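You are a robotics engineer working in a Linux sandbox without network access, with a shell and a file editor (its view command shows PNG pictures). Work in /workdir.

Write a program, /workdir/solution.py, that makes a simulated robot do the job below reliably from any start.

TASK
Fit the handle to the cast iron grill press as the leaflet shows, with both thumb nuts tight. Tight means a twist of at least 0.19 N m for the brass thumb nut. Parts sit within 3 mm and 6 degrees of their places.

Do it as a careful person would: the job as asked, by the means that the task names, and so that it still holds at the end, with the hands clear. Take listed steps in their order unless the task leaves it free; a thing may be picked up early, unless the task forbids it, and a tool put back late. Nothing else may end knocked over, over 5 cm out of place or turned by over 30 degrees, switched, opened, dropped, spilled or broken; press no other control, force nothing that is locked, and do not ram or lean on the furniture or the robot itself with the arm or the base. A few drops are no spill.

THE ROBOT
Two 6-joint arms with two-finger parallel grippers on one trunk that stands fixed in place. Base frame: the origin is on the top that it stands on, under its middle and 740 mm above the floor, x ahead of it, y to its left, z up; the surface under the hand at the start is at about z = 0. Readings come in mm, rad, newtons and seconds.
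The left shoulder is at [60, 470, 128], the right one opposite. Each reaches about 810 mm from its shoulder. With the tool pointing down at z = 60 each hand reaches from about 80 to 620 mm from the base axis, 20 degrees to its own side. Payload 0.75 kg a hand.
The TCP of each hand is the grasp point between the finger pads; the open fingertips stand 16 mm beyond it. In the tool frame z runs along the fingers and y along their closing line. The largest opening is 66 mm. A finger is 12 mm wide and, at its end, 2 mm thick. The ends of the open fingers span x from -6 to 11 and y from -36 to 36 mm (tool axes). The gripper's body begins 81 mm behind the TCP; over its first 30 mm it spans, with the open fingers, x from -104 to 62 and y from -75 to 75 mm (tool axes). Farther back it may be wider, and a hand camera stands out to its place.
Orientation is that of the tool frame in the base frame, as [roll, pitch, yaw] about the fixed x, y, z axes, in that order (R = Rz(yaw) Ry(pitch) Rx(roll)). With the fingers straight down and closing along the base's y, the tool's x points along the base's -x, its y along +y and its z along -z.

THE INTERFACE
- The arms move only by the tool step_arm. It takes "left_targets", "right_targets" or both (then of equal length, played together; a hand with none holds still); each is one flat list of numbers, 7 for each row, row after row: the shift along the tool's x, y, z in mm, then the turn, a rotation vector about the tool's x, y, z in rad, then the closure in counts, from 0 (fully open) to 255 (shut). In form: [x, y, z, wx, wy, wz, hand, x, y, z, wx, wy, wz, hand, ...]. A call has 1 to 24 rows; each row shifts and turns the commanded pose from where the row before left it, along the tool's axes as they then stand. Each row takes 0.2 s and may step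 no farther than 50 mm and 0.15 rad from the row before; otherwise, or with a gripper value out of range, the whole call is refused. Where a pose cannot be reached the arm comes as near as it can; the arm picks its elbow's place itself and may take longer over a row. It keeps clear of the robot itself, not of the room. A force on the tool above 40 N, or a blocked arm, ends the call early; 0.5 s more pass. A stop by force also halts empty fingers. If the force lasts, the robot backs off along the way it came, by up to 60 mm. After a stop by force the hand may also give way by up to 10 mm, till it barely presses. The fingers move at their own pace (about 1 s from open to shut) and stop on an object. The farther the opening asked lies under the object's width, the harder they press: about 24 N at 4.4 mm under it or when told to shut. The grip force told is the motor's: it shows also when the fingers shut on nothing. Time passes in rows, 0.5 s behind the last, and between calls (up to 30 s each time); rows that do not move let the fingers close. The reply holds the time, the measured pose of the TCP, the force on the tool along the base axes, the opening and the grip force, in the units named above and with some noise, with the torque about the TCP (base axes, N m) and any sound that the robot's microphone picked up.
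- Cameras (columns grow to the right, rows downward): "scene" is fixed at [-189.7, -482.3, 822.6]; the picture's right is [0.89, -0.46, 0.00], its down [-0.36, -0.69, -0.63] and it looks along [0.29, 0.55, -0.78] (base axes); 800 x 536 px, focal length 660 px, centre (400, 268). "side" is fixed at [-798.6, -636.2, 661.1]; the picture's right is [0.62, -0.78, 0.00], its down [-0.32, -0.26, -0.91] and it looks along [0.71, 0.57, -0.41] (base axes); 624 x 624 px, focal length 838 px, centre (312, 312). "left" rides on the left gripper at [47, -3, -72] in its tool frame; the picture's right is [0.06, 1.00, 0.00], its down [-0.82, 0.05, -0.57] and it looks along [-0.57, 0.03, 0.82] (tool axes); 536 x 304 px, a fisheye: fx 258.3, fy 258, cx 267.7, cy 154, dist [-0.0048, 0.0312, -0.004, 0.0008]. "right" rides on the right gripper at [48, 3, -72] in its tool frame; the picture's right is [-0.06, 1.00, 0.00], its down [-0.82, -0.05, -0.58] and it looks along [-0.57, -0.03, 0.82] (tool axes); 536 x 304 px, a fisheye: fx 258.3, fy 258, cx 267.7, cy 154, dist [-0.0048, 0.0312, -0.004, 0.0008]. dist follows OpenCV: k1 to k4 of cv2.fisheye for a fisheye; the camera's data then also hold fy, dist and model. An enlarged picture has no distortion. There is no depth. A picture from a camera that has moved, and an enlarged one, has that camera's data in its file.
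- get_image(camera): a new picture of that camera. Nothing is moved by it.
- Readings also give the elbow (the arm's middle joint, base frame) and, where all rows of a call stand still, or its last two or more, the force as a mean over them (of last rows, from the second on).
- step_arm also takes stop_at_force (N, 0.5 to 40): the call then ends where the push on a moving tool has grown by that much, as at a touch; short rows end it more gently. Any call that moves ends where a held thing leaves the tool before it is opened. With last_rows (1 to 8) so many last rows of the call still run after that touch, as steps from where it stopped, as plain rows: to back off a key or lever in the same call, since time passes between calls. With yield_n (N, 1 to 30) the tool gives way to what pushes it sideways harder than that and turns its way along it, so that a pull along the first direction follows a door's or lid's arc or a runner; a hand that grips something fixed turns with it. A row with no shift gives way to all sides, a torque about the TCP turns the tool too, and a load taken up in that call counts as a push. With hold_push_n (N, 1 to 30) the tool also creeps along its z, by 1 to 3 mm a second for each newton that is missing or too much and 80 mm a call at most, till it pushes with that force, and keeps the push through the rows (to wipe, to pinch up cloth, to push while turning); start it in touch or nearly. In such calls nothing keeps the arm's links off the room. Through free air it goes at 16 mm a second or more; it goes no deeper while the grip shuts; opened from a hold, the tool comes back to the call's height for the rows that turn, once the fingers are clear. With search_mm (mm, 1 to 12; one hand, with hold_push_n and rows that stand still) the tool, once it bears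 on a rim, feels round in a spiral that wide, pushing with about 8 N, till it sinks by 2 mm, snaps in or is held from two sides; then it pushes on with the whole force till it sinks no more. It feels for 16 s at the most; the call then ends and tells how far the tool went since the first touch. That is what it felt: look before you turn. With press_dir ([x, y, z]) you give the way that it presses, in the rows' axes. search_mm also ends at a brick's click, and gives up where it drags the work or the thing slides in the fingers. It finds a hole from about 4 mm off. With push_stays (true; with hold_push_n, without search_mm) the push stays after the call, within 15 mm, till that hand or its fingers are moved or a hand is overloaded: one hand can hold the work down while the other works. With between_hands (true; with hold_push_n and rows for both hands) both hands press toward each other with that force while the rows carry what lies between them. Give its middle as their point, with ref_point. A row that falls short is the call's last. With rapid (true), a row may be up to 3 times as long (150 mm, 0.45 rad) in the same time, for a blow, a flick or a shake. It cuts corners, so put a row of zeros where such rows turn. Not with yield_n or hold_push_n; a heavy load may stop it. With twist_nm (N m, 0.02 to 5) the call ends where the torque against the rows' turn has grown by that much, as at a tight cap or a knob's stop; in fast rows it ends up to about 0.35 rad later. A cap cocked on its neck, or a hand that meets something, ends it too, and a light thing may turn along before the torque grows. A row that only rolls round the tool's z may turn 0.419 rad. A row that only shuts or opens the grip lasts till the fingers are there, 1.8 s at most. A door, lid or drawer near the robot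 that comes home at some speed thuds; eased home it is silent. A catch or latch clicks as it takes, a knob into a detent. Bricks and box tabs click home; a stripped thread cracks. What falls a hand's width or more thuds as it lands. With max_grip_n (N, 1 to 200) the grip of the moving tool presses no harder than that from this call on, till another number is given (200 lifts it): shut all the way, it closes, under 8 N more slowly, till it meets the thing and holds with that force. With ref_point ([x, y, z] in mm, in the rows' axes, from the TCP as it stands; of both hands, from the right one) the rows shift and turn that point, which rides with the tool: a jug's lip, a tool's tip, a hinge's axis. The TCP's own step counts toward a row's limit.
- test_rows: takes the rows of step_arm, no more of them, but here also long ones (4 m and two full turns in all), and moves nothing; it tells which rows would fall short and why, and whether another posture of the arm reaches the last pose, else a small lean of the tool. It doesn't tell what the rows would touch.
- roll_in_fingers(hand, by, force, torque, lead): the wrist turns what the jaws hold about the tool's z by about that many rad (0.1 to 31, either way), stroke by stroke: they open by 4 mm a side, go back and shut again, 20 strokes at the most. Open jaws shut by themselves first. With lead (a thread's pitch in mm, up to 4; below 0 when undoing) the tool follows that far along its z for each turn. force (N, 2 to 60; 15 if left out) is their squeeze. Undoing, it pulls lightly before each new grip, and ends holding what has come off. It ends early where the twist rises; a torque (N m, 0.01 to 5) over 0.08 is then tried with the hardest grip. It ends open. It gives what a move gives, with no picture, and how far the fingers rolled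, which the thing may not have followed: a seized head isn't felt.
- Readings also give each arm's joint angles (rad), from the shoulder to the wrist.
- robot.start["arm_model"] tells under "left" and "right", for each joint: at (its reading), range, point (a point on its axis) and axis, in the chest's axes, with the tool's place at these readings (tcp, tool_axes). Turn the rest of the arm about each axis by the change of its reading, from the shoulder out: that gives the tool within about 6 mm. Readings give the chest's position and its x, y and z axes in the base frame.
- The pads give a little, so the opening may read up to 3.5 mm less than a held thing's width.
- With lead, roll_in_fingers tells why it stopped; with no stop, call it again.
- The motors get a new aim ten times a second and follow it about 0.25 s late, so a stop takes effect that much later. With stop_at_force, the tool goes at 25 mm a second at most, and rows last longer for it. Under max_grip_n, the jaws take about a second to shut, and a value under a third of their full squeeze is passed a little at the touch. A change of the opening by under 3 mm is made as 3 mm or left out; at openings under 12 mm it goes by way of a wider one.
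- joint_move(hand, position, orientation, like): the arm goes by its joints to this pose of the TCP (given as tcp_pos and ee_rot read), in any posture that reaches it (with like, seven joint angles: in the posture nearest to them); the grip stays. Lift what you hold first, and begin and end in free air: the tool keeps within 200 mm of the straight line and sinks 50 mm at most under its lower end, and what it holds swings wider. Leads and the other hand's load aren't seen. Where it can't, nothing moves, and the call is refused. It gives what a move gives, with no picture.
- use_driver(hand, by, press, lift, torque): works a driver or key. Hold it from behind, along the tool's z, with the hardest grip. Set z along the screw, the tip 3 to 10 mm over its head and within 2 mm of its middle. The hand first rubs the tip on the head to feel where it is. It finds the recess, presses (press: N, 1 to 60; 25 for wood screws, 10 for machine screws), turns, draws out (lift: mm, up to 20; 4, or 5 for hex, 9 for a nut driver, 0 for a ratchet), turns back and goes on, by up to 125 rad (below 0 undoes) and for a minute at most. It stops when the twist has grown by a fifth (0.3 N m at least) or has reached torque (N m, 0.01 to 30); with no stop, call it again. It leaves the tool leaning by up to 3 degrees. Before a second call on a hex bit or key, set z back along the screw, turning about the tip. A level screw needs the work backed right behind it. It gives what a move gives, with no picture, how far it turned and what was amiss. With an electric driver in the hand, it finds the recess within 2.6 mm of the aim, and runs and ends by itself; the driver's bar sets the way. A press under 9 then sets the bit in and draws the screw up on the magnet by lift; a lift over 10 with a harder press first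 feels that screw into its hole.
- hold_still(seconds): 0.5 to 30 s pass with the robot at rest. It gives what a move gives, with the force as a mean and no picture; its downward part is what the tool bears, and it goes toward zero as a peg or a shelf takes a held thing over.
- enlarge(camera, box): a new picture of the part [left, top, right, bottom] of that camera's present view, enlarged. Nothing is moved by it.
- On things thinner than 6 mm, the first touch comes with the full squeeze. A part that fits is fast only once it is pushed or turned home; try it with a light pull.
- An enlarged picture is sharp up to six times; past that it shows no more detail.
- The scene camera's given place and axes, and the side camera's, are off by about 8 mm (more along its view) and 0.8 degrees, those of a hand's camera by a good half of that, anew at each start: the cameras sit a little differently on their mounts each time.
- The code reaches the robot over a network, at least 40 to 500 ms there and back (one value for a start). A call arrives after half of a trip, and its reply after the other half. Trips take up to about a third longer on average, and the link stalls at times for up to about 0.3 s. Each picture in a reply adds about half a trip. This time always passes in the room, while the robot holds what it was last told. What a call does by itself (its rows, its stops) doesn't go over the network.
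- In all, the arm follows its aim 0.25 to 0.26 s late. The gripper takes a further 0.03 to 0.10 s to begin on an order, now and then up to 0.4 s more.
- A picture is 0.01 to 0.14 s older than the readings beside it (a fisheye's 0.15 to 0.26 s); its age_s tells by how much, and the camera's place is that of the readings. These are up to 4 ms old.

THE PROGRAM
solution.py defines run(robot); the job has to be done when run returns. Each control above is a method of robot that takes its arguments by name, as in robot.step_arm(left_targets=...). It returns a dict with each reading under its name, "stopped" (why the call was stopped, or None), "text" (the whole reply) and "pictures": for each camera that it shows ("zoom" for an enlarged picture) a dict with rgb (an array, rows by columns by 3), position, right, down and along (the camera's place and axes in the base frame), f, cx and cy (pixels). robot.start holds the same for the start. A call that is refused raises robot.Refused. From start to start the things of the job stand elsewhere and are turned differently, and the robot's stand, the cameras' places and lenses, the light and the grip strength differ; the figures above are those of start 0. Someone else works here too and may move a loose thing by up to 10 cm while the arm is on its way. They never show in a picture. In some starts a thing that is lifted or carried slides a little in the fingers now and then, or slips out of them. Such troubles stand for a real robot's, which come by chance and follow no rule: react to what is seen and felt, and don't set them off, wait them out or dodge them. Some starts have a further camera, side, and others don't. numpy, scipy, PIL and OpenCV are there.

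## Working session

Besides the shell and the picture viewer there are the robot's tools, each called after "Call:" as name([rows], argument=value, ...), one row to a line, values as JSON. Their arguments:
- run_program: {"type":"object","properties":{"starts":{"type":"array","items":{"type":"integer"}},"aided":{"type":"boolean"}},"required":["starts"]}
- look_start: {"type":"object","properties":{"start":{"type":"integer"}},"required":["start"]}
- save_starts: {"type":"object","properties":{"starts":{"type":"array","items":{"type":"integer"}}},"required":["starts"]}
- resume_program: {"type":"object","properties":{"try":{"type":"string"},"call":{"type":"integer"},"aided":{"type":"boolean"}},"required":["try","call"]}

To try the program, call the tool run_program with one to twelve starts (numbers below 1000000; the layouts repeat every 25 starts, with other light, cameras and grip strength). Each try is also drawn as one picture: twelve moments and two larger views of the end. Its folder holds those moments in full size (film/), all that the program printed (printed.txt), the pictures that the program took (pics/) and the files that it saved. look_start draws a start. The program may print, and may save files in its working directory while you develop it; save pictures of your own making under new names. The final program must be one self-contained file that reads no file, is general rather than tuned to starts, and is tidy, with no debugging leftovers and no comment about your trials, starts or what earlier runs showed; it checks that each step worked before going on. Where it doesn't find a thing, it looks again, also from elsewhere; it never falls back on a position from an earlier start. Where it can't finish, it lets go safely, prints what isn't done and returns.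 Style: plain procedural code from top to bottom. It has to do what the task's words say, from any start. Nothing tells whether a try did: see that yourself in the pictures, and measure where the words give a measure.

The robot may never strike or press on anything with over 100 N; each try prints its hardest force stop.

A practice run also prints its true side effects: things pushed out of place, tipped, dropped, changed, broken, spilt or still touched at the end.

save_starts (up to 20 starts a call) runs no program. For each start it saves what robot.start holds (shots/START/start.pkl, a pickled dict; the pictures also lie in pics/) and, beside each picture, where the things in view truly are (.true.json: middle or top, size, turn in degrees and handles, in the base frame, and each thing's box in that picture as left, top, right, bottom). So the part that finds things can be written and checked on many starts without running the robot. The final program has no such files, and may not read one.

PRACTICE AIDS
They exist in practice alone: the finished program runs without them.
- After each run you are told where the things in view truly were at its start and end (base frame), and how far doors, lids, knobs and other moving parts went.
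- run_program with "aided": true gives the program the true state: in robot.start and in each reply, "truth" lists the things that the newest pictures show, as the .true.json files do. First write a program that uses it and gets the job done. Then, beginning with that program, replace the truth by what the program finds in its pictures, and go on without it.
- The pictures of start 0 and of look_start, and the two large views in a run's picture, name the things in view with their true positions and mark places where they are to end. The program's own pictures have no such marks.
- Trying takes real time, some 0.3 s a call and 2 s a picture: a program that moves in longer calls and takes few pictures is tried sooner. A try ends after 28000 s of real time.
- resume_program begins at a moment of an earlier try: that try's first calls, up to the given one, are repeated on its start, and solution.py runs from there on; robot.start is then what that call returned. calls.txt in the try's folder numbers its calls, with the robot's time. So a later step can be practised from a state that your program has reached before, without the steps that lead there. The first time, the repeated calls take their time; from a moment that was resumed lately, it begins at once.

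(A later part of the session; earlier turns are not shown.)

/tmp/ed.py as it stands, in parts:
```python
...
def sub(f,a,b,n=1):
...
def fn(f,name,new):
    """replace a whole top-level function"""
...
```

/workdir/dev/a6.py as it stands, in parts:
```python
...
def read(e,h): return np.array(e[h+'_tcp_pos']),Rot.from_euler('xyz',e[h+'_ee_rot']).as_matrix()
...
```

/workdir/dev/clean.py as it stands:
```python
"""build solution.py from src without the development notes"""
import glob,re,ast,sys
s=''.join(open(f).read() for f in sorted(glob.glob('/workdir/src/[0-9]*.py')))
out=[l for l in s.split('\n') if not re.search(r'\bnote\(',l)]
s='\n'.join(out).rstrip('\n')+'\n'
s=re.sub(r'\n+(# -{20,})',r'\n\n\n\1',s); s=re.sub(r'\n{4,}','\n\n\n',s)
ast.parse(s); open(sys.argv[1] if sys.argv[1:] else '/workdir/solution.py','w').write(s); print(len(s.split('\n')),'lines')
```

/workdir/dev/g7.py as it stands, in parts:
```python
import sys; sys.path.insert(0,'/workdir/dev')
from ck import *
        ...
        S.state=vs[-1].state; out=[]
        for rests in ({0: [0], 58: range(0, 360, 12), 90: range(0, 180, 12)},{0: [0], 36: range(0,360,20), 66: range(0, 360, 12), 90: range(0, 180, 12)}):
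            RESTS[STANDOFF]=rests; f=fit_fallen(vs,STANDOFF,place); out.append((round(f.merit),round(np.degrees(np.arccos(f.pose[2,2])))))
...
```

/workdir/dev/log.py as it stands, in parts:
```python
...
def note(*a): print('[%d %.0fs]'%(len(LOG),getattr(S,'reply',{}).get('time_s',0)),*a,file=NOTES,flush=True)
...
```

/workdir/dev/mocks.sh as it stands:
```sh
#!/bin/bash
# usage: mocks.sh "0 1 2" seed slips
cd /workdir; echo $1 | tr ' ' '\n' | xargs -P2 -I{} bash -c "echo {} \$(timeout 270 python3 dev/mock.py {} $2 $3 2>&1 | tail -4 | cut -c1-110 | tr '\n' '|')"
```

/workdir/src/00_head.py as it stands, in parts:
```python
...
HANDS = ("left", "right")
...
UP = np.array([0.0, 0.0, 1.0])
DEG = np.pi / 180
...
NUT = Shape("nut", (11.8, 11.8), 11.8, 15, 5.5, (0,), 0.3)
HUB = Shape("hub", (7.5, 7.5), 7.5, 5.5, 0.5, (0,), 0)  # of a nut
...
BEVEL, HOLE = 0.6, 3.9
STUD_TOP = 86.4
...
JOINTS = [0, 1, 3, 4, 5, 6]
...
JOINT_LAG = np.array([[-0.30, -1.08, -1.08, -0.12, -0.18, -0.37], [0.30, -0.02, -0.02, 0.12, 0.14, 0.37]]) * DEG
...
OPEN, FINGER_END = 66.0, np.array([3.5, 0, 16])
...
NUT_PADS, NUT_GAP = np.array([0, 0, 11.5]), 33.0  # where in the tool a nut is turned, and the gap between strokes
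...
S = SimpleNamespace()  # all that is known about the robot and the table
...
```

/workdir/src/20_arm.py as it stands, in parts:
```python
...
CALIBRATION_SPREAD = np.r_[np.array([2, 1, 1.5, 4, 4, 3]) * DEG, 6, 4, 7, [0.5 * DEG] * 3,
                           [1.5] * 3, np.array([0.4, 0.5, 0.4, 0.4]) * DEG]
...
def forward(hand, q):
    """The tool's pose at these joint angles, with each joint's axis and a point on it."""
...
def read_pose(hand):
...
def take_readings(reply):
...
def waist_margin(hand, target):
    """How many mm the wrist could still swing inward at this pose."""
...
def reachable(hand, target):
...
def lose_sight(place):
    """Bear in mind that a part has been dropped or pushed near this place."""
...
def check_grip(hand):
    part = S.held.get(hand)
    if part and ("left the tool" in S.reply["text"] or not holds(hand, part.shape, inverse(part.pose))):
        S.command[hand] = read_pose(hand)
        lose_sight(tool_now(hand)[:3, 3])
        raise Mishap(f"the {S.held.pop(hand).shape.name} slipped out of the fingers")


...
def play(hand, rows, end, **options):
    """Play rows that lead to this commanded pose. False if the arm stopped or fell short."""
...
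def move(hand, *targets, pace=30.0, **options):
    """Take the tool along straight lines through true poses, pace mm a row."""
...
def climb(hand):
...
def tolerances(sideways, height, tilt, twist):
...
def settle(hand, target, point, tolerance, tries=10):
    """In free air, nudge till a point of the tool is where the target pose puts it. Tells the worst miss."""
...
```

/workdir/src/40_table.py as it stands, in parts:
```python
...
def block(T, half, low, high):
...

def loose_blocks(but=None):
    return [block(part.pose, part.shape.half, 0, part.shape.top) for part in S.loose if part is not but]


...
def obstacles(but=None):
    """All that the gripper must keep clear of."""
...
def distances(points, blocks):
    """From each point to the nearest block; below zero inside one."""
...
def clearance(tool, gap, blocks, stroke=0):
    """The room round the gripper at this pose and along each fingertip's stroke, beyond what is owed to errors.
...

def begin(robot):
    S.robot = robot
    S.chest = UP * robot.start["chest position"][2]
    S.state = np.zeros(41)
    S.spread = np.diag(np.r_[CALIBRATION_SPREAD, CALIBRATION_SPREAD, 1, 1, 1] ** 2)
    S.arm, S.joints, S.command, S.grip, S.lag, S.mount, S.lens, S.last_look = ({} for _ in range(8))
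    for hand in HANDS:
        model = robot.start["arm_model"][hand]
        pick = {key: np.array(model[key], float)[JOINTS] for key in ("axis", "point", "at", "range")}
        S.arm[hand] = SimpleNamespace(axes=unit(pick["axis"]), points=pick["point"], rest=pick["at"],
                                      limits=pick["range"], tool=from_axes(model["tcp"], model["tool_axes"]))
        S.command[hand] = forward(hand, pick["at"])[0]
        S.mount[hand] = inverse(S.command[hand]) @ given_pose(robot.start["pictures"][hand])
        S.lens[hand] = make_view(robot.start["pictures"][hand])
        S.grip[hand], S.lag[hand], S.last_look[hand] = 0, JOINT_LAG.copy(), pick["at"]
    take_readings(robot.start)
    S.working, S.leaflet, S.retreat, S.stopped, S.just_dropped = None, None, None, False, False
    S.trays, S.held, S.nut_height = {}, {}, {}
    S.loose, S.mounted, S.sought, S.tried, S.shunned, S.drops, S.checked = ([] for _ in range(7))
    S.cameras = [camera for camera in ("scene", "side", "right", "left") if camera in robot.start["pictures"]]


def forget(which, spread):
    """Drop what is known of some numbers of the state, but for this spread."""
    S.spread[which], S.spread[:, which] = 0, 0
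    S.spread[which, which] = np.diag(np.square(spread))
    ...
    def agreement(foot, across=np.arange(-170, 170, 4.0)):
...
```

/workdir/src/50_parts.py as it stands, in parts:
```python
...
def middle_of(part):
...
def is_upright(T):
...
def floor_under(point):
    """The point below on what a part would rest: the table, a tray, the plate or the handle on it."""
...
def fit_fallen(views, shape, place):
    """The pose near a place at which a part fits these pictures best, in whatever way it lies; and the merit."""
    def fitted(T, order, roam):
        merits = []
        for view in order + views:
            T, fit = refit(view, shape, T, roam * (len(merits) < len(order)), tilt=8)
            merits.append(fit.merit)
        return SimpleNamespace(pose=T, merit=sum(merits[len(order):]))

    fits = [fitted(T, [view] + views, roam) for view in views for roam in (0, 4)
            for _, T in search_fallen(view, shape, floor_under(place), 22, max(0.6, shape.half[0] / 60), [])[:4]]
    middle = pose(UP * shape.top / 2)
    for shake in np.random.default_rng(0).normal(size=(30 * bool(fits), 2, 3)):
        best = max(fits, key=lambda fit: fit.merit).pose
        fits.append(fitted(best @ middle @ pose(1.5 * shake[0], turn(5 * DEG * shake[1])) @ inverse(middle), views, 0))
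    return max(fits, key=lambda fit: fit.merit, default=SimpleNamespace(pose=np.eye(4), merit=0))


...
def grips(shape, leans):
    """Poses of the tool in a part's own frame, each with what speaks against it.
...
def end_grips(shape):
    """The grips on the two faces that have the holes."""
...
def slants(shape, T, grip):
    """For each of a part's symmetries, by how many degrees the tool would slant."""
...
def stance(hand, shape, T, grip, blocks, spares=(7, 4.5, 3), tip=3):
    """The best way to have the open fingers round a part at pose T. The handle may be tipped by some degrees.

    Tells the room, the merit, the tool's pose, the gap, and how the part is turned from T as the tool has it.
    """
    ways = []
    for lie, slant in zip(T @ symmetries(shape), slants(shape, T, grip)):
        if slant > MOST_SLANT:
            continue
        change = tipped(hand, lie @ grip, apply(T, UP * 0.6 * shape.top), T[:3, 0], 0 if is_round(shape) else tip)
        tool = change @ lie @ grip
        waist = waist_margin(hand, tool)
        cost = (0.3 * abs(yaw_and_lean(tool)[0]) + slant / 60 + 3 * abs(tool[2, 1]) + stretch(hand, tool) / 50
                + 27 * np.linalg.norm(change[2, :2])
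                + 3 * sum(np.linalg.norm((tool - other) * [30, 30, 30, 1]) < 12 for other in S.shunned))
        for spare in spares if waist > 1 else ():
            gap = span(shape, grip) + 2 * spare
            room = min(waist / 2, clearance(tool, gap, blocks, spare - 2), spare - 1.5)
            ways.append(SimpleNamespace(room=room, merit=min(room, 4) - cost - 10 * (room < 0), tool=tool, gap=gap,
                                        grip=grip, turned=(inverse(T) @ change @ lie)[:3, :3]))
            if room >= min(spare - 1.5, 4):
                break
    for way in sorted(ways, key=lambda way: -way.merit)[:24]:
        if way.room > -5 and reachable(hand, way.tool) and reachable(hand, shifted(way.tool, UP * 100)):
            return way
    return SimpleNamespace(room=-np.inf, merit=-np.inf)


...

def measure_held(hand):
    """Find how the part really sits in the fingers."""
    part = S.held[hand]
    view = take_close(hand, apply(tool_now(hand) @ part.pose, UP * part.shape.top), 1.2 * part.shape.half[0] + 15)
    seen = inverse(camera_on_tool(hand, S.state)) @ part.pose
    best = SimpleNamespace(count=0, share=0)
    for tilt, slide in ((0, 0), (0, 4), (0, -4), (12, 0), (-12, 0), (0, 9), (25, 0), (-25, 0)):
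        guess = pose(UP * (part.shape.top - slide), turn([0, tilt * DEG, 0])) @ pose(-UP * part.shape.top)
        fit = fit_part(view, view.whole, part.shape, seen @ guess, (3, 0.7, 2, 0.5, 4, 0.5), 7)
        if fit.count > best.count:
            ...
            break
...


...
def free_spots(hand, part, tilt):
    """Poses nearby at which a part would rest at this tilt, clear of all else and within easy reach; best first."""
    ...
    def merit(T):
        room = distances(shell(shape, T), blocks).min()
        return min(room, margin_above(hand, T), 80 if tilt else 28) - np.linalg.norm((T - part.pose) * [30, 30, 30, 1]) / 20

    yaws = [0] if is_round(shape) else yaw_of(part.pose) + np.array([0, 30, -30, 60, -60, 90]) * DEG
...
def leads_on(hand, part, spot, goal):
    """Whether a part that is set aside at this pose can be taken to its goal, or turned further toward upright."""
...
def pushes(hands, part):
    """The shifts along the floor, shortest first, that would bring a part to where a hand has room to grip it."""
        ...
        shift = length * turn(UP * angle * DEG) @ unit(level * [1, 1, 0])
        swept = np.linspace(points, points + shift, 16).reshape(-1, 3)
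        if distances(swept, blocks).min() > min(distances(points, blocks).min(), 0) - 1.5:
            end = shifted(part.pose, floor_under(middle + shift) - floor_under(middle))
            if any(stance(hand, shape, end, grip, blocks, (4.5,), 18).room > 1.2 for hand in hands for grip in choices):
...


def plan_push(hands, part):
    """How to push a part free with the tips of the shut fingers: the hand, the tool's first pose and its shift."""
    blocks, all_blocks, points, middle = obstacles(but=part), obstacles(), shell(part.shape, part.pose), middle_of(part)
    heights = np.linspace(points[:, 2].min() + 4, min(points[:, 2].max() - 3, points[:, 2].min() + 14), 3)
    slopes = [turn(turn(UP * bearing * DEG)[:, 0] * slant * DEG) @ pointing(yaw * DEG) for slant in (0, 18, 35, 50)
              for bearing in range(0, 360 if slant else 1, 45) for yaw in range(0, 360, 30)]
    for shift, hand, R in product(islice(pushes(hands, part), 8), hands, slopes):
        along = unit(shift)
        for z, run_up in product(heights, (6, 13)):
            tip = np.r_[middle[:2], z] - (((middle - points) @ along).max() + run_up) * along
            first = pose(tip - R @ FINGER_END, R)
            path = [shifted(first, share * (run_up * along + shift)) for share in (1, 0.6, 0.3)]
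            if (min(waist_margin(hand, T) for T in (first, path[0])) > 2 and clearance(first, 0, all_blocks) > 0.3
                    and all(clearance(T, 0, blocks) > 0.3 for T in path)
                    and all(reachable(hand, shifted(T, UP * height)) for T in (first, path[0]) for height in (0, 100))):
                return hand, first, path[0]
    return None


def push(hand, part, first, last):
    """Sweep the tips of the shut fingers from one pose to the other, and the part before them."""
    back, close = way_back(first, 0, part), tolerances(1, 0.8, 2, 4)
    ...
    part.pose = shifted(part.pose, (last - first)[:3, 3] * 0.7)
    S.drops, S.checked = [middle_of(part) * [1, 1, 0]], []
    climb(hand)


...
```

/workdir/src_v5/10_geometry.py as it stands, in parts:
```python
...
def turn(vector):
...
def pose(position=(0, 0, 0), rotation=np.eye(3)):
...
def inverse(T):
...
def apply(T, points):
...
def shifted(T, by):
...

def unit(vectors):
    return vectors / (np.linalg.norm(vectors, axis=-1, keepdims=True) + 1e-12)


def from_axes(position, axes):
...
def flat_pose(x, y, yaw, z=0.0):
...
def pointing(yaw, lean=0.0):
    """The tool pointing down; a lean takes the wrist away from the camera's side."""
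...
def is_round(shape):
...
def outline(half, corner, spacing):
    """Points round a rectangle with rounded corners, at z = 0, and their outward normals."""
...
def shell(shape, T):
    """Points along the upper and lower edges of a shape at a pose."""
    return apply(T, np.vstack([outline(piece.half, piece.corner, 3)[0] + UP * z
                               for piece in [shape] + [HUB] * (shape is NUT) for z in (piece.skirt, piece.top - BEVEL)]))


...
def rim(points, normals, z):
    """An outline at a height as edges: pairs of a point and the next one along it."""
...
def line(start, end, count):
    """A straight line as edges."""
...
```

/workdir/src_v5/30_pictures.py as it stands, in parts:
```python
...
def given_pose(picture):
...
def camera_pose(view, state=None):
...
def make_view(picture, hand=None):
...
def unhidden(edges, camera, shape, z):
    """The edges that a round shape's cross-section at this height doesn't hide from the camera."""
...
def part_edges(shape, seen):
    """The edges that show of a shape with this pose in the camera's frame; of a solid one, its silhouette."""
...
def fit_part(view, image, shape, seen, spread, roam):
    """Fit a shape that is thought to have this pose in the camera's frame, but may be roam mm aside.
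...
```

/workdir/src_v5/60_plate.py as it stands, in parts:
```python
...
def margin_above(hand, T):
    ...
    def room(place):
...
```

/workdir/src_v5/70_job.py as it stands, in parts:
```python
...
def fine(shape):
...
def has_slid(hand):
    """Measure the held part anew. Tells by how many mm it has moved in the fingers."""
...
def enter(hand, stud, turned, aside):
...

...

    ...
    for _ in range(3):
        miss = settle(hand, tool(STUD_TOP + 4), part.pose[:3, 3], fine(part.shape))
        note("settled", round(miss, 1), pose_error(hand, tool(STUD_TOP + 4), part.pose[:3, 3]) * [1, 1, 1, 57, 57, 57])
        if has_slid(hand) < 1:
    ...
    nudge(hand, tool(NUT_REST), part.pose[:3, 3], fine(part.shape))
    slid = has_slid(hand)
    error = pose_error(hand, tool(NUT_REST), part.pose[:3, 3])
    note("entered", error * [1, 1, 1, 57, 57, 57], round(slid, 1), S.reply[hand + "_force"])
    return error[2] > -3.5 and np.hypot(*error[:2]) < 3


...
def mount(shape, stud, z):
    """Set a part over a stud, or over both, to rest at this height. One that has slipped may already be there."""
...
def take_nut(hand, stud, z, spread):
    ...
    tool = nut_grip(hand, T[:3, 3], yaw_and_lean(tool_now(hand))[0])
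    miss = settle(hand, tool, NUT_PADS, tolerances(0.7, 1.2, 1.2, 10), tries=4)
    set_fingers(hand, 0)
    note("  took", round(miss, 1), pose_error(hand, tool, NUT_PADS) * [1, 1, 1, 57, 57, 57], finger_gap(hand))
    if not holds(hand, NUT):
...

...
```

```bash
cd /workdir && cat > /tmp/p.py <<'E'
import sys; sys.path.insert(0,'/workdir/dev')
from ed import *
sub('50_parts.py','''        swept = np.linspace(points, points + shift, 16).reshape(-1, 3)
        if distances(swept, blocks).min() > min(distances(points, blocks).min(), 0) - 1.5:
''','''        room = np.array([distances(swept, blocks) for swept in np.linspace(points, points + shift, length // 2)])
        if (room > np.minimum(room[0], 0) - 1.4).all():
''')
fn('50_parts.py','plan_push','''
def plan_push(hands, part):
    """How to push a part free with the tips of the shut fingers: the hand, and the tool's first and last pose."""
    blocks, own = obstacles(but=part), [block(part.pose, part.shape.half, 0, part.shape.top)]
    low, high = np.sort(shell(part.shape, part.pose)[:, 2])[[0, -1]]
    slopes = [turn(turn(UP * bearing * DEG)[:, 0] * slant * DEG) @ pointing(yaw * DEG) for slant in (0, 18, 35, 50)
              for bearing in range(0, 360 if slant else 1, 45) for yaw in range(0, 360, 30)]
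    for shift in islice(pushes(hands, part), 8):
        along, strokes = unit(shift), []
        for z, run_up in product(np.linspace(low + 4, min(high - 3, low + 14), 3), (6, 13)):
            behind = np.r_[middle_of(part)[:2], z] - np.arange(100)[:, None] * along
            touch = behind[np.flatnonzero(distances(behind, own) < 1).max(initial=0)]
            strokes.append(np.linspace(touch - run_up * along, touch + shift, 4))
        for hand, R, stroke in product(hands, slopes, strokes):
            path = [pose(tip - R @ FINGER_END, R) for tip in stroke]
            if (min(waist_margin(hand, T) for T in path[::3]) > 2 and clearance(path[0], 0, own) > 0.3
                    and all(clearance(T, 0, blocks) > 0.3 for T in path)
                    and all(reachable(hand, shifted(T, UP * height)) for T in path[::3] for height in (0, 100))):
                return hand, path[0], path[-1]
    return None
''')
sub('00_head.py',"58: range(0, 360, 12), 90: range(0, 180, 12)}","36: range(0, 360, 20), 66: range(0, 360, 12), 90: range(0, 180, 12)}")
sub('50_parts.py',"floor_under(place), 22, max(0.6","floor_under(place), 30, max(0.6")
E
python3 /tmp/p.py; sed -i 's/for rests in (.*):$/for rests in (RESTS[STANDOFF],):/' dev/g7.py; (python3 dev/g7.py 601 618 611 606 > /tmp/b.txt &  python3 dev/feas2.py "[36,68,116,172,13,66,121,160,143,179]" > /tmp/a.txt; wait); cat /tmp/a.txt /tmp/b.txt
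```

```text
36 standoff 90 [104. 264.  12.] yaw 99 rolled ['PUSH(None) l 15 slant 18 z 17', 'l 1.0  [ 9. 38.] ->0', 'direct l 5.5 [-15.  30.]'] 10
68 standoff 90 [107. 130.   8.] yaw 278  ['PUSH(None) l 30 slant 18 z 13', 'l 1.7  [-172.  -26.] ->90', 'l 1.5  [90. 38.] ->0', 'direct l 5.5 [-0. 30.]'] 18
116 standoff 90 [114. 183.  12.] yaw 182 rolled ['PUSH(None) l 15 slant 18 z 17', 'l 2.5 end [ 2. 15.] ->90', 'direct l 1.6 [-90. -52.]'] 15
172 standoff 90 [183. 100.  12.] yaw 158  ['PUSH(None) l 15 slant 0 z 17', 'l 1.5 end [-22.   0.] ->90', 'direct l 1.6 [-90. -52.]'] 28
13 handle 90 [127. 125.  19.] yaw 12  ['PUSH(None) l 30 slant 35 z 18', 'l 4.1 end [12.  0.] ->42', 'direct l 5.5 [-18.  18.]'] 11
66 handle 90 [154. -58.  27.] yaw 41  ['PUSH(None) r 15 slant 0 z 26', 'r 1.3 end [-139.    0.] ->42', 'direct r 5.5 [11.  0.]'] 8
121 standoff 90 [ 76. 152.  12.] yaw 270 rolled ['PUSH(-3.1) l 15 slant 35 z 17', 'l 1.1  [ 0. 38.] ->0', 'direct l 4.5 [15. 18.]'] 18
160 standoff 90 [124.  82.   8.] yaw 104 rolled ['PUSH(-3.1) l 50 slant 18 z 13', 'l 2.5 end [-76.  -0.] ->90', 'direct l 1.6 [-90. -52.]'] 34
143 handle 90 [186.  21.  27.] yaw 354  ['PUSH(None) l 30 slant 0 z 26', 'l 1.3 end [-6. -0.] ->42', 'direct l 5.5 [-66.  18.]'] 6
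179 handle 90 [ 59. 218.  19.] yaw 157  ['PUSH(None) l 50 slant 50 z 18', 'l 1.7 end [-23.   0.] ->42', 'direct l 5.5 [-23.  18.]'] 5
601 111 [176.06  71.81   9.85] 91 [(99, 87)] [([176.0, 75.0, 8.0], 90)]
601 119 [229.48 113.4   17.92] 164 [(165, 0)] [([230.0, 111.0, 18.0], 0)]
601 142 [208.11  74.98  20.1 ] 243 [(-25, 103)] [([203.0, 105.0, 17.0], 108)]
601 168 [306.   316.     7.85] 92 [(87, 90)] [([314.0, 311.0, 8.0], 90)]
601 214 [175.94  75.91   3.44] 118 [(116, 90)] [([176.0, 75.0, 8.0], 90)]
601 236 [174.65  75.52   7.2 ] 132 [(86, 90)] [([176.0, 75.0, 8.0], 90)]
601 269 [306.   316.     7.85] 81 [(72, 89)] [([311.0, 313.0, 8.0], 90)]
601 299 [306.  330.   18.1] 188 [(191, 1)] [([308.0, 325.0, 18.0], 180)]
618 125 [195.27  68.18   9.85] -36 [(144, 113)] [([171.0, 74.0, 15.0], 64)]
618 133 [ 68.35 270.88  21.92] 181 [(180, 2)] [([69.0, 269.0, 22.0], 0)]
618 161 [133.89 149.17  21.74] 123 [(123, 1)] [([133.0, 151.0, 22.0], 0)]
618 207 [196.01  69.51   9.85] 131 [(138, 66)] [([171.0, 74.0, 14.0], 64)]
611 167 [174.11  67.69  18.25] 132 [(136, 89)] [([166.0, 72.0, 8.0], 90)]
611 187 [182.53  77.34   7.85] 145 [(152, 90)] [([176.0, 74.0, 8.0], 90)]
611 222 [292.   260.     7.85] 144 [(131, 89)] [([291.0, 257.0, 8.0], 90)]
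611 251 [209.9  -18.55   9.85] 101 [(102, 88)] [([206.0, -23.0, 20.0], 90)]
611 280 [ 292.   -400.      7.85] 124 [(125, 90)] [([290.0, -400.0, 8.0], 90)]
611 327 [ 98.53 107.79  21.8 ] 200 [(260, 0)] [([96.0, 105.0, 22.0], 0)]
606 140 [148.14 -12.7   20.1 ] -108 [(-91, 92)] []
606 151 [135.98 284.44  22.08] 178 [(178, 1)] [([131.0, 285.0, 22.0], 0)]
606 186 [222.5  127.    18.25] 199 [(206, 71)] [([216.0, 126.0, 17.0], 71)]
606 204 [234.14 130.96  17.33] 144 [(149, 72)] [([224.0, 130.0, 17.0], 72)]
606 230 [278.  176.   18.1] 176 [(176, 1)] [([275.0, 173.0, 18.0], 0)]
606 275 [158.64 264.96  18.25] -26 [(-60, 71)] []
606 287 [157.5  235.5    9.85] -85 [(240, 38)] [([155.0, 232.0, 23.0], 37)]
606 295 [218.   141.     9.85] -111 [(-56, 96)] []
606 317 [ 114.   -119.     18.25] -20 [(-49, 93)] []
606 331 [217.5   16.     9.85] -55 [(-89, 93)] []
606 351 [158.5  210.5    9.85] -45 [(255, 38)] [([155.0, 232.0, 23.0], 37)]
606 371 [157.    26.5    9.85] -75 [(-84, 98)] []
606 385 [ 178.   -149.5    18.25] -66 [(-64, 88)] []
606 411 [157.5  267.     9.85] -111 [(-63, 74)] []
606 419 [157.5  235.5    9.85] -65 [(232, 38)] [([155.0, 232.0, 23.0], 37)]
606 431 [213.  128.   20.1] -20 [(16, 111)] []
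606 451 [ 114.   -119.     18.25] -64 [(-104, 57)] []
606 467 [216.    16.     9.85] -85 [(-30, 87)] []
606 479 [214.5  274.5    9.85] -29 [(-44, 105)] []
606 495 [158.5  210.5    9.85] -61 [(234, 38)] [([155.0, 232.0, 23.0], 37)]
606 515 [157.    25.     9.85] -67 [(-84, 97)] []
606 529 [ 178.   -149.5    18.25] -62 [(-80, 99)] []
606 547 [214.64 130.96  20.1 ] -56 [(-74, 78)] []
606 563 [159.   268.5    9.85] -27 [(-23, 90)] []
606 572 [157.5  234.     9.85] 242 [(250, 38)] [([155.0, 232.0, 23.0], 37)]
```

```bash
cd /workdir && cp -r src src_v6 && python3 dev/clean.py /tmp/clean.py && python3 -m pyflakes /tmp/clean.py 2>&1 | head; python3 - <<'E'
import ast,re
s=open('/tmp/clean.py').read(); t=ast.parse(s)
for f in ast.walk(t):
    if isinstance(f,ast.FunctionDef):
        st={n.id for n in ast.walk(f) if isinstance(n,ast.Name) and isinstance(n.ctx,ast.Store)}|{a.arg for a in f.args.args}; ld={n.id for n in ast.walk(f) if isinstance(n,ast.Name) and isinstance(n.ctx,ast.Load)}
        if st-ld-{'_'}: print(f.name,st-ld-{'_'})
top=[n.name for n in t.body if isinstance(n,(ast.FunctionDef,ast.ClassDef))]+[x.id for n in t.body if isinstance(n,ast.Assign) for x in ast.walk(n) if isinstance(x,ast.Name) and isinstance(x.ctx,ast.Store)]
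print([n for n in top if len(re.findall(r'\b%s\b'%n,s))<2])
print(sorted((len(l),i) for i,l in enumerate(s.split('\n')))[-8:], sum(len(l)>120 for l in s.split('\n')))
E
```

```text
1847 lines
python3.13: No module named pyflakes
enter {'miss', 'slid'}
take_nut {'miss'}
[]
[(124, 761), (124, 894), (124, 1378), (126, 755), (128, 446), (128, 1262), (130, 921), (133, 763)] 20
```

```bash
cd /workdir && grep -nE '^.{121,}$' src/*.py | grep -v 'note(' 
```

```text
src/10_geometry.py:81:                               for piece in [shape] + [HUB] * (shape is NUT) for z in (piece.skirt, piece.top - BEVEL)]))
src/20_arm.py:185:    return play(hand, [0, 0, 0, 0, 0, by / count, S.grip[hand]] * count, S.command[hand] @ flat_pose(0, 0, by), **options)
src/20_arm.py:265:    """Up, across, down to the target and onward, once the other hand is out of the way; if need be, round the leaflet's end."""
src/30_pictures.py:254:            edges += [rim(HOLE * ring + [x, 0, 0], ring, z + outward) for x in shape.holes if shape is not NUT or outward > 0]
src/30_pictures.py:260:        edges += [line(foot + UP * (shape.skirt + 1), foot + UP * (shape.top - 1), count) for foot in (sideways, -sideways)]
src/30_pictures.py:262:        return np.vstack([unhidden(np.vstack(edges), camera, HUB, 1), unhidden(part_edges(HUB, seen), camera, NUT, NUT.skirt + 0.1)])
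src/40_table.py:17:    """The middle of the leaflet's foot, and half its width. Till it is found, it is taken to be right behind the plate."""
src/40_table.py:72:    Its points are tested against the blocks, and the studs, which are thin enough to pass between them, against its solids.
src/40_table.py:99:                     or in_line(camera, camera + 200 * sight, [block(held.pose, np.add(held.shape.half, 5), 0, held.shape.top)])):
src/40_table.py:247:    x, y, yaw = max(product(x + np.arange(50, 260, 5), [y], np.arange(-21, 22, 3) * DEG), key=lambda f: agreement(f).sum())
src/50_parts.py:29:    """The pose of a part or tray on the table as a picture shows it, and how well it fits. It may tilt by some degrees."""
src/50_parts.py:31:    fit = fit_part(view, view.log, shape, inverse(camera_pose(view)) @ T, (*spread, 0.01 if is_round(shape) else 3), roam)
src/50_parts.py:60:        return part.shape in shapes and (in_view and is_upright(part.pose) or distances([middle_of(part)], taken)[0] < 3)
src/50_parts.py:192:    return np.array([end @ flat_pose(0, 0, yaw * DEG) for end in ends for yaw in range(0, 360, 15 if is_round(shape) else 180)])
src/50_parts.py:232:    choices = [(cost, [slants(shape, T, grip).min() for T in (start, goal)], grip) for grip, cost in grips(shape, leans)]
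src/50_parts.py:264:    """The direction in which the tool comes to a pose and leaves it: up, or along the fingers if something overhangs."""
src/50_parts.py:311:        return min(room, margin_above(hand, T), 80 if tilt else 28) - np.linalg.norm((T - part.pose) * [30, 30, 30, 1]) / 20
src/50_parts.py:360:        moves = list(islice(((hand, way, spot) for way, spot in product(ways, free_spots(hand, part, tilt) if ways else ())
src/50_parts.py:363:        plans += list(islice((move for move in moves if leads_on(hand, part, move[2], goal)), 1)) or moves[:int(rights_it)]
src/50_parts.py:373:    choices = [grip for grip, cost in [*grips(shape, range(-180, 180, 15 if is_round(shape) else 45)), *end_grips(shape)]
```

```bash
cd /workdir && cat > /tmp/p.py <<'E'
import sys; sys.path.insert(0,'/workdir/dev')
from ed import *
sub('10_geometry.py','''    return apply(T, np.vstack([outline(piece.half, piece.corner, 3)[0] + UP * z
                               for piece in [shape] + [HUB] * (shape is NUT) for z in (piece.skirt, piece.top - BEVEL)]))
''','''    pieces = [NUT, HUB] if shape is NUT else [shape]
    return apply(T, np.vstack([outline(piece.half, piece.corner, 3)[0] + UP * z
                               for piece in pieces for z in (piece.skirt, piece.top - BEVEL)]))
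''')
sub('20_arm.py','''    return play(hand, [0, 0, 0, 0, 0, by / count, S.grip[hand]] * count, S.command[hand] @ flat_pose(0, 0, by), **options)
''','''    rows = [0, 0, 0, 0, 0, by / count, S.grip[hand]] * count
    return play(hand, rows, S.command[hand] @ flat_pose(0, 0, by), **options)
''')
sub('20_arm.py','''"""Up, across, down to the target and onward, once the other hand is out of the way; if need be, round the leaflet's end."""''',
'''"""Up, across (round the leaflet's end if need be), down to the target and onward, once the other hand is away."""''')
sub('30_pictures.py','''            edges += [rim(HOLE * ring + [x, 0, 0], ring, z + outward) for x in shape.holes if shape is not NUT or outward > 0]
''','''            if shape is not NUT or outward > 0:
                edges += [rim(HOLE * ring + [x, 0, 0], ring, z + outward) for x in shape.holes]
''')
sub('30_pictures.py','''        edges += [line(foot + UP * (shape.skirt + 1), foot + UP * (shape.top - 1), count) for foot in (sideways, -sideways)]
''','''        edges += [line(foot + UP * (shape.skirt + 1), foot + UP * (shape.top - 1), count)
                  for foot in (sideways, -sideways)]
''')
sub('30_pictures.py','''        return np.vstack([unhidden(np.vstack(edges), camera, HUB, 1), unhidden(part_edges(HUB, seen), camera, NUT, NUT.skirt + 0.1)])
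''','''        edges = [unhidden(np.vstack(edges), camera, HUB, 1),
                 unhidden(part_edges(HUB, seen), camera, NUT, NUT.skirt + 0.1)]
''')
sub('40_table.py','''"""The middle of the leaflet's foot, and half its width. Till it is found, it is taken to be right behind the plate."""''',
'''"""The middle of the leaflet's foot and half its width. Till it is found, it counts as right behind the plate."""''')
sub('40_table.py','''    Its points are tested against the blocks, and the studs, which are thin enough to pass between them, against its solids.
''','''    Its points are tested against the blocks. The studs could pass between them, and are tested against its solids.
''')
sub('40_table.py','''def loose_blocks(but=None):
    return [block(part.pose, part.shape.half, 0, part.shape.top) for part in S.loose if part is not but]
''','''def part_block(part, margin=0):
    return block(part.pose, np.add(part.shape.half, margin), 0, part.shape.top)


def loose_blocks(but=None):
    return [part_block(part) for part in S.loose if part is not but]
''')
sub('40_table.py',"[block(held.pose, np.add(held.shape.half, 5), 0, held.shape.top)]","[part_block(held, 5)]")
sub('50_parts.py',"[block(part.pose, part.shape.half, 0, part.shape.top)]","[part_block(part)]")
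sub('40_table.py','''    x, y, yaw = max(product(x + np.arange(50, 260, 5), [y], np.arange(-21, 22, 3) * DEG), key=lambda f: agreement(f).sum())
    foot = max(product(x + np.arange(-4, 5), [y], yaw + np.arange(-2, 3) * DEG), key=lambda f: agreement(f).sum())
''','''    coarse = product(x + np.arange(50, 260, 5), [y], np.arange(-21, 22, 3) * DEG)
    x, y, yaw = max(coarse, key=lambda f: agreement(f).sum())
    foot = max(product(x + np.arange(-4, 5), [y], yaw + np.arange(-2, 3) * DEG), key=lambda f: agreement(f).sum())
''')
fn('40_table.py','begin','''
def begin(robot):
    """Take over the arms' model and the first readings. Nothing is known of the table yet."""
    S.robot = robot
    S.chest = UP * robot.start["chest position"][2]
    S.state = np.zeros(41)
    S.spread = np.diag(np.r_[CALIBRATION_SPREAD, CALIBRATION_SPREAD, 1, 1, 1] ** 2)
    S.arm, S.joints, S.command, S.grip, S.lag, S.mount, S.lens, S.last_look = ({} for _ in range(8))
    for hand in HANDS:
        model = robot.start["arm_model"][hand]
        axes, points, rest, limits = (np.array(model[key], float)[JOINTS] for key in ("axis", "point", "at", "range"))
        S.arm[hand] = SimpleNamespace(axes=unit(axes), points=points, rest=rest, limits=limits,
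                                      tool=from_axes(model["tcp"], model["tool_axes"]))
        S.command[hand] = forward(hand, rest)[0]
        S.mount[hand] = inverse(S.command[hand]) @ given_pose(robot.start["pictures"][hand])
        S.lens[hand] = make_view(robot.start["pictures"][hand])
        S.grip[hand], S.lag[hand], S.last_look[hand] = 0, JOINT_LAG.copy(), rest
    take_readings(robot.start)
    S.cameras = [camera for camera in ("scene", "side", "right", "left") if camera in robot.start["pictures"]]
    S.working, S.retreat, S.stopped = None, None, False  # the hand at work, its way out, and whether a twist stopped it
    S.leaflet, S.trays = None, {}
    S.loose, S.held, S.mounted, S.nut_height = [], {}, [], {}  # the parts, by where they are
    S.sought, S.tried, S.shunned = [], [], []  # the searches and settings begun, and the grips that failed
    S.drops, S.just_dropped, S.checked = [], False, []  # where a part was lost, and where it was looked for in vain
''')
sub('50_parts.py','''"""The pose of a part or tray on the table as a picture shows it, and how well it fits. It may tilt by some degrees."""''',
'''"""The pose of a part or tray as a picture shows it, and how well it fits. It may tilt by some degrees."""''')
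sub('50_parts.py','''    fit = fit_part(view, view.log, shape, inverse(camera_pose(view)) @ T, (*spread, 0.01 if is_round(shape) else 3), roam)
''','''    spread += (0.01 if is_round(shape) else 3,)
    fit = fit_part(view, view.log, shape, inverse(camera_pose(view)) @ T, spread, roam)
''')
sub('50_parts.py','''        return part.shape in shapes and (in_view and is_upright(part.pose) or distances([middle_of(part)], taken)[0] < 3)
''','''        replaced = distances([middle_of(part)], taken)[0] < 3
        return part.shape in shapes and (in_view and is_upright(part.pose) or replaced)
''')
sub('50_parts.py','''    return np.array([end @ flat_pose(0, 0, yaw * DEG) for end in ends for yaw in range(0, 360, 15 if is_round(shape) else 180)])
''','''    yaws = range(0, 360, 15 if is_round(shape) else 180)
    return np.array([end @ flat_pose(0, 0, yaw * DEG) for end in ends for yaw in yaws])
''')
sub('50_parts.py','''    choices = [(cost, [slants(shape, T, grip).min() for T in (start, goal)], grip) for grip, cost in grips(shape, leans)]
''','''    choices = [(cost, [slants(shape, T, grip).min() for T in (start, goal)], grip)
               for grip, cost in grips(shape, leans)]
''')
sub('50_parts.py','''"""The direction in which the tool comes to a pose and leaves it: up, or along the fingers if something overhangs."""''',
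'''"""The direction in which the tool leaves a pose: up, or along the fingers if something overhangs."""''')
sub('50_parts.py','''        room = distances(shell(shape, T), blocks).min()
        return min(room, margin_above(hand, T), 80 if tilt else 28) - np.linalg.norm((T - part.pose) * [30, 30, 30, 1]) / 20
''','''        room = min(distances(shell(shape, T), blocks).min(), margin_above(hand, T), 80 if tilt else 28)
        return room - difference(T, part.pose) / 20
''')
sub('50_parts.py',"sum(np.linalg.norm((tool - other) * [30, 30, 30, 1]) < 12 for other in S.shunned)","sum(difference(tool, other) < 12 for other in S.shunned)")
sub('10_geometry.py','''def unit(vectors):''','''def difference(T, other):
    """How far two poses are apart in place and turn together, in mm."""
    return np.linalg.norm((T - other) * [30, 30, 30, 1])


def unit(vectors):''')
sub('50_parts.py','''        moves = list(islice(((hand, way, spot) for way, spot in product(ways, free_spots(hand, part, tilt) if ways else ())
                             if stance(hand, shape, spot, way.grip, blocks, (4.5,)).room > 0), 16))
        rights_it = tilt < 180 and shape is NUT and part.pose[2, 2] < -0.5
        plans += list(islice((move for move in moves if leads_on(hand, part, move[2], goal)), 1)) or moves[:int(rights_it)]
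''','''        if not ways:
            continue
        options = list(islice(((hand, way, spot) for way, spot in product(ways, free_spots(hand, part, tilt))
                               if stance(hand, shape, spot, way.grip, blocks, (4.5,)).room > 0), 16))
        rights_it = tilt < 180 and shape is NUT and part.pose[2, 2] < -0.5
        leading_on = (option for option in options if leads_on(hand, part, option[2], goal))
        plans += list(islice(leading_on, 1)) or options[:int(rights_it)]
''')
sub('50_parts.py','''    choices = [grip for grip, cost in [*grips(shape, range(-180, 180, 15 if is_round(shape) else 45)), *end_grips(shape)]
''','''    leans = range(-180, 180, 15 if is_round(shape) else 45)
    choices = [grip for grip, cost in [*grips(shape, leans), *end_grips(shape)]
''')
sub('50_parts.py','''    S.drops, S.checked = [middle_of(part) * [1, 1, 0]], []
    climb(hand)''','''    lose_sight(middle_of(part))
    climb(hand)''')
sub('70_job.py','''        miss = settle(hand, tool(STUD_TOP + 4), part.pose[:3, 3], fine(part.shape))
        note("settled", round(miss, 1), pose_error''','''        settle(hand, tool(STUD_TOP + 4), part.pose[:3, 3], fine(part.shape))
        note("settled", pose_error''')
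sub('70_job.py',"    slid = has_slid(hand)\n","    measure_held(hand)\n")
sub('70_job.py',"round(slid, 1), ","")
sub('70_job.py',"    miss = settle(hand, tool, NUT_PADS, tolerances(0.7","    settle(hand, tool, NUT_PADS, tolerances(0.7")
sub('70_job.py','note("  took", round(miss, 1), ','note("  took", ')
E
python3 /tmp/p.py; grep -nE '^.{121,}$' src/*.py | grep -v 'note('; grep -n "S.drops" src/*.py
```

```text
src/20_arm.py:133:    S.drops, S.just_dropped, S.checked = [place * [1, 1, 0]], True, []
src/40_table.py:144:    S.drops, S.just_dropped, S.checked = [], False, []  # where a part was lost, and where it was looked for in vain
src/50_parts.py:148:    for spot in [None] * (not S.just_dropped) + 2 * S.drops + search_spots(HANDS[shape is NUT]):
```

```bash
cd /workdir && cat > /tmp/p.py <<'E'
import sys; sys.path.insert(0,'/workdir/dev')
from ed import *
sub('20_arm.py',"    S.drops, S.just_dropped, S.checked = [place * [1, 1, 0]], True, []","    S.drops, S.checked = [place * [1, 1, 0]], []")
sub('20_arm.py','''        S.command[hand] = read_pose(hand)
        lose_sight(''','''        S.command[hand], S.just_dropped = read_pose(hand), True
        lose_sight(''')
E
python3 /tmp/p.py; dev/mk.sh dev/e13.py; dev/mocks.sh "4 0" 1 0; dev/mocks.sh "7 12 3 18" 3 2; grep -hE "FELL|MISHAP|stage|push|SLOW" /tmp/mock/{7,12,3,18}_3_2/notes.txt | cut -c1-140
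```

```text
0 The handle is fitted and both nuts are tight.|mock ran to its end after 288 moves|
4 The handle is fitted and both nuts are tight.|mock ran to its end after 342 moves|
12 The handle is fitted and both nuts are tight.|mock ran to its end after 333 moves|
7 The handle is fitted and both nuts are tight.|mock ran to its end after 310 moves|
3 The handle is fitted and both nuts are tight.|mock ran to its end after 335 moves|
18 The handle is fitted and both nuts are tight.|mock ran to its end after 347 moves|
[106 0s] FELL standoff 0 [142.1  -12.36  30.1 ] 173
[106 0s] MISHAP slipped
[130 0s] FELL standoff 58 [157.61  49.26  16.25] 156
[130 0s] MISHAP slipped
[89 0s] FELL standoff 0 [198.78  -4.    30.1 ] 173
[89 0s] MISHAP slipped
[113 0s] FELL standoff 58 [188.44 -52.64  28.25] -64
[113 0s] MISHAP slipped
[107 0s] FELL standoff 0 [132.99  -6.81  30.1 ] 173
[107 0s] MISHAP slipped
[131 0s] FELL standoff 58 [161.29 -75.21  28.25] -64
[131 0s] MISHAP slipped
[144 0s] stage right 90 [ 306.   -312.      7.85]
[121 0s] FELL standoff 0 [142.   -29.49  30.1 ] 173
[121 0s] MISHAP slipped
[144 0s] FELL standoff 58 [158.06 -71.21  28.25] -64
[144 0s] MISHAP slipped
[157 0s] stage right 90 [ 264.   -396.      7.85]
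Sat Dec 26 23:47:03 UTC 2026
```

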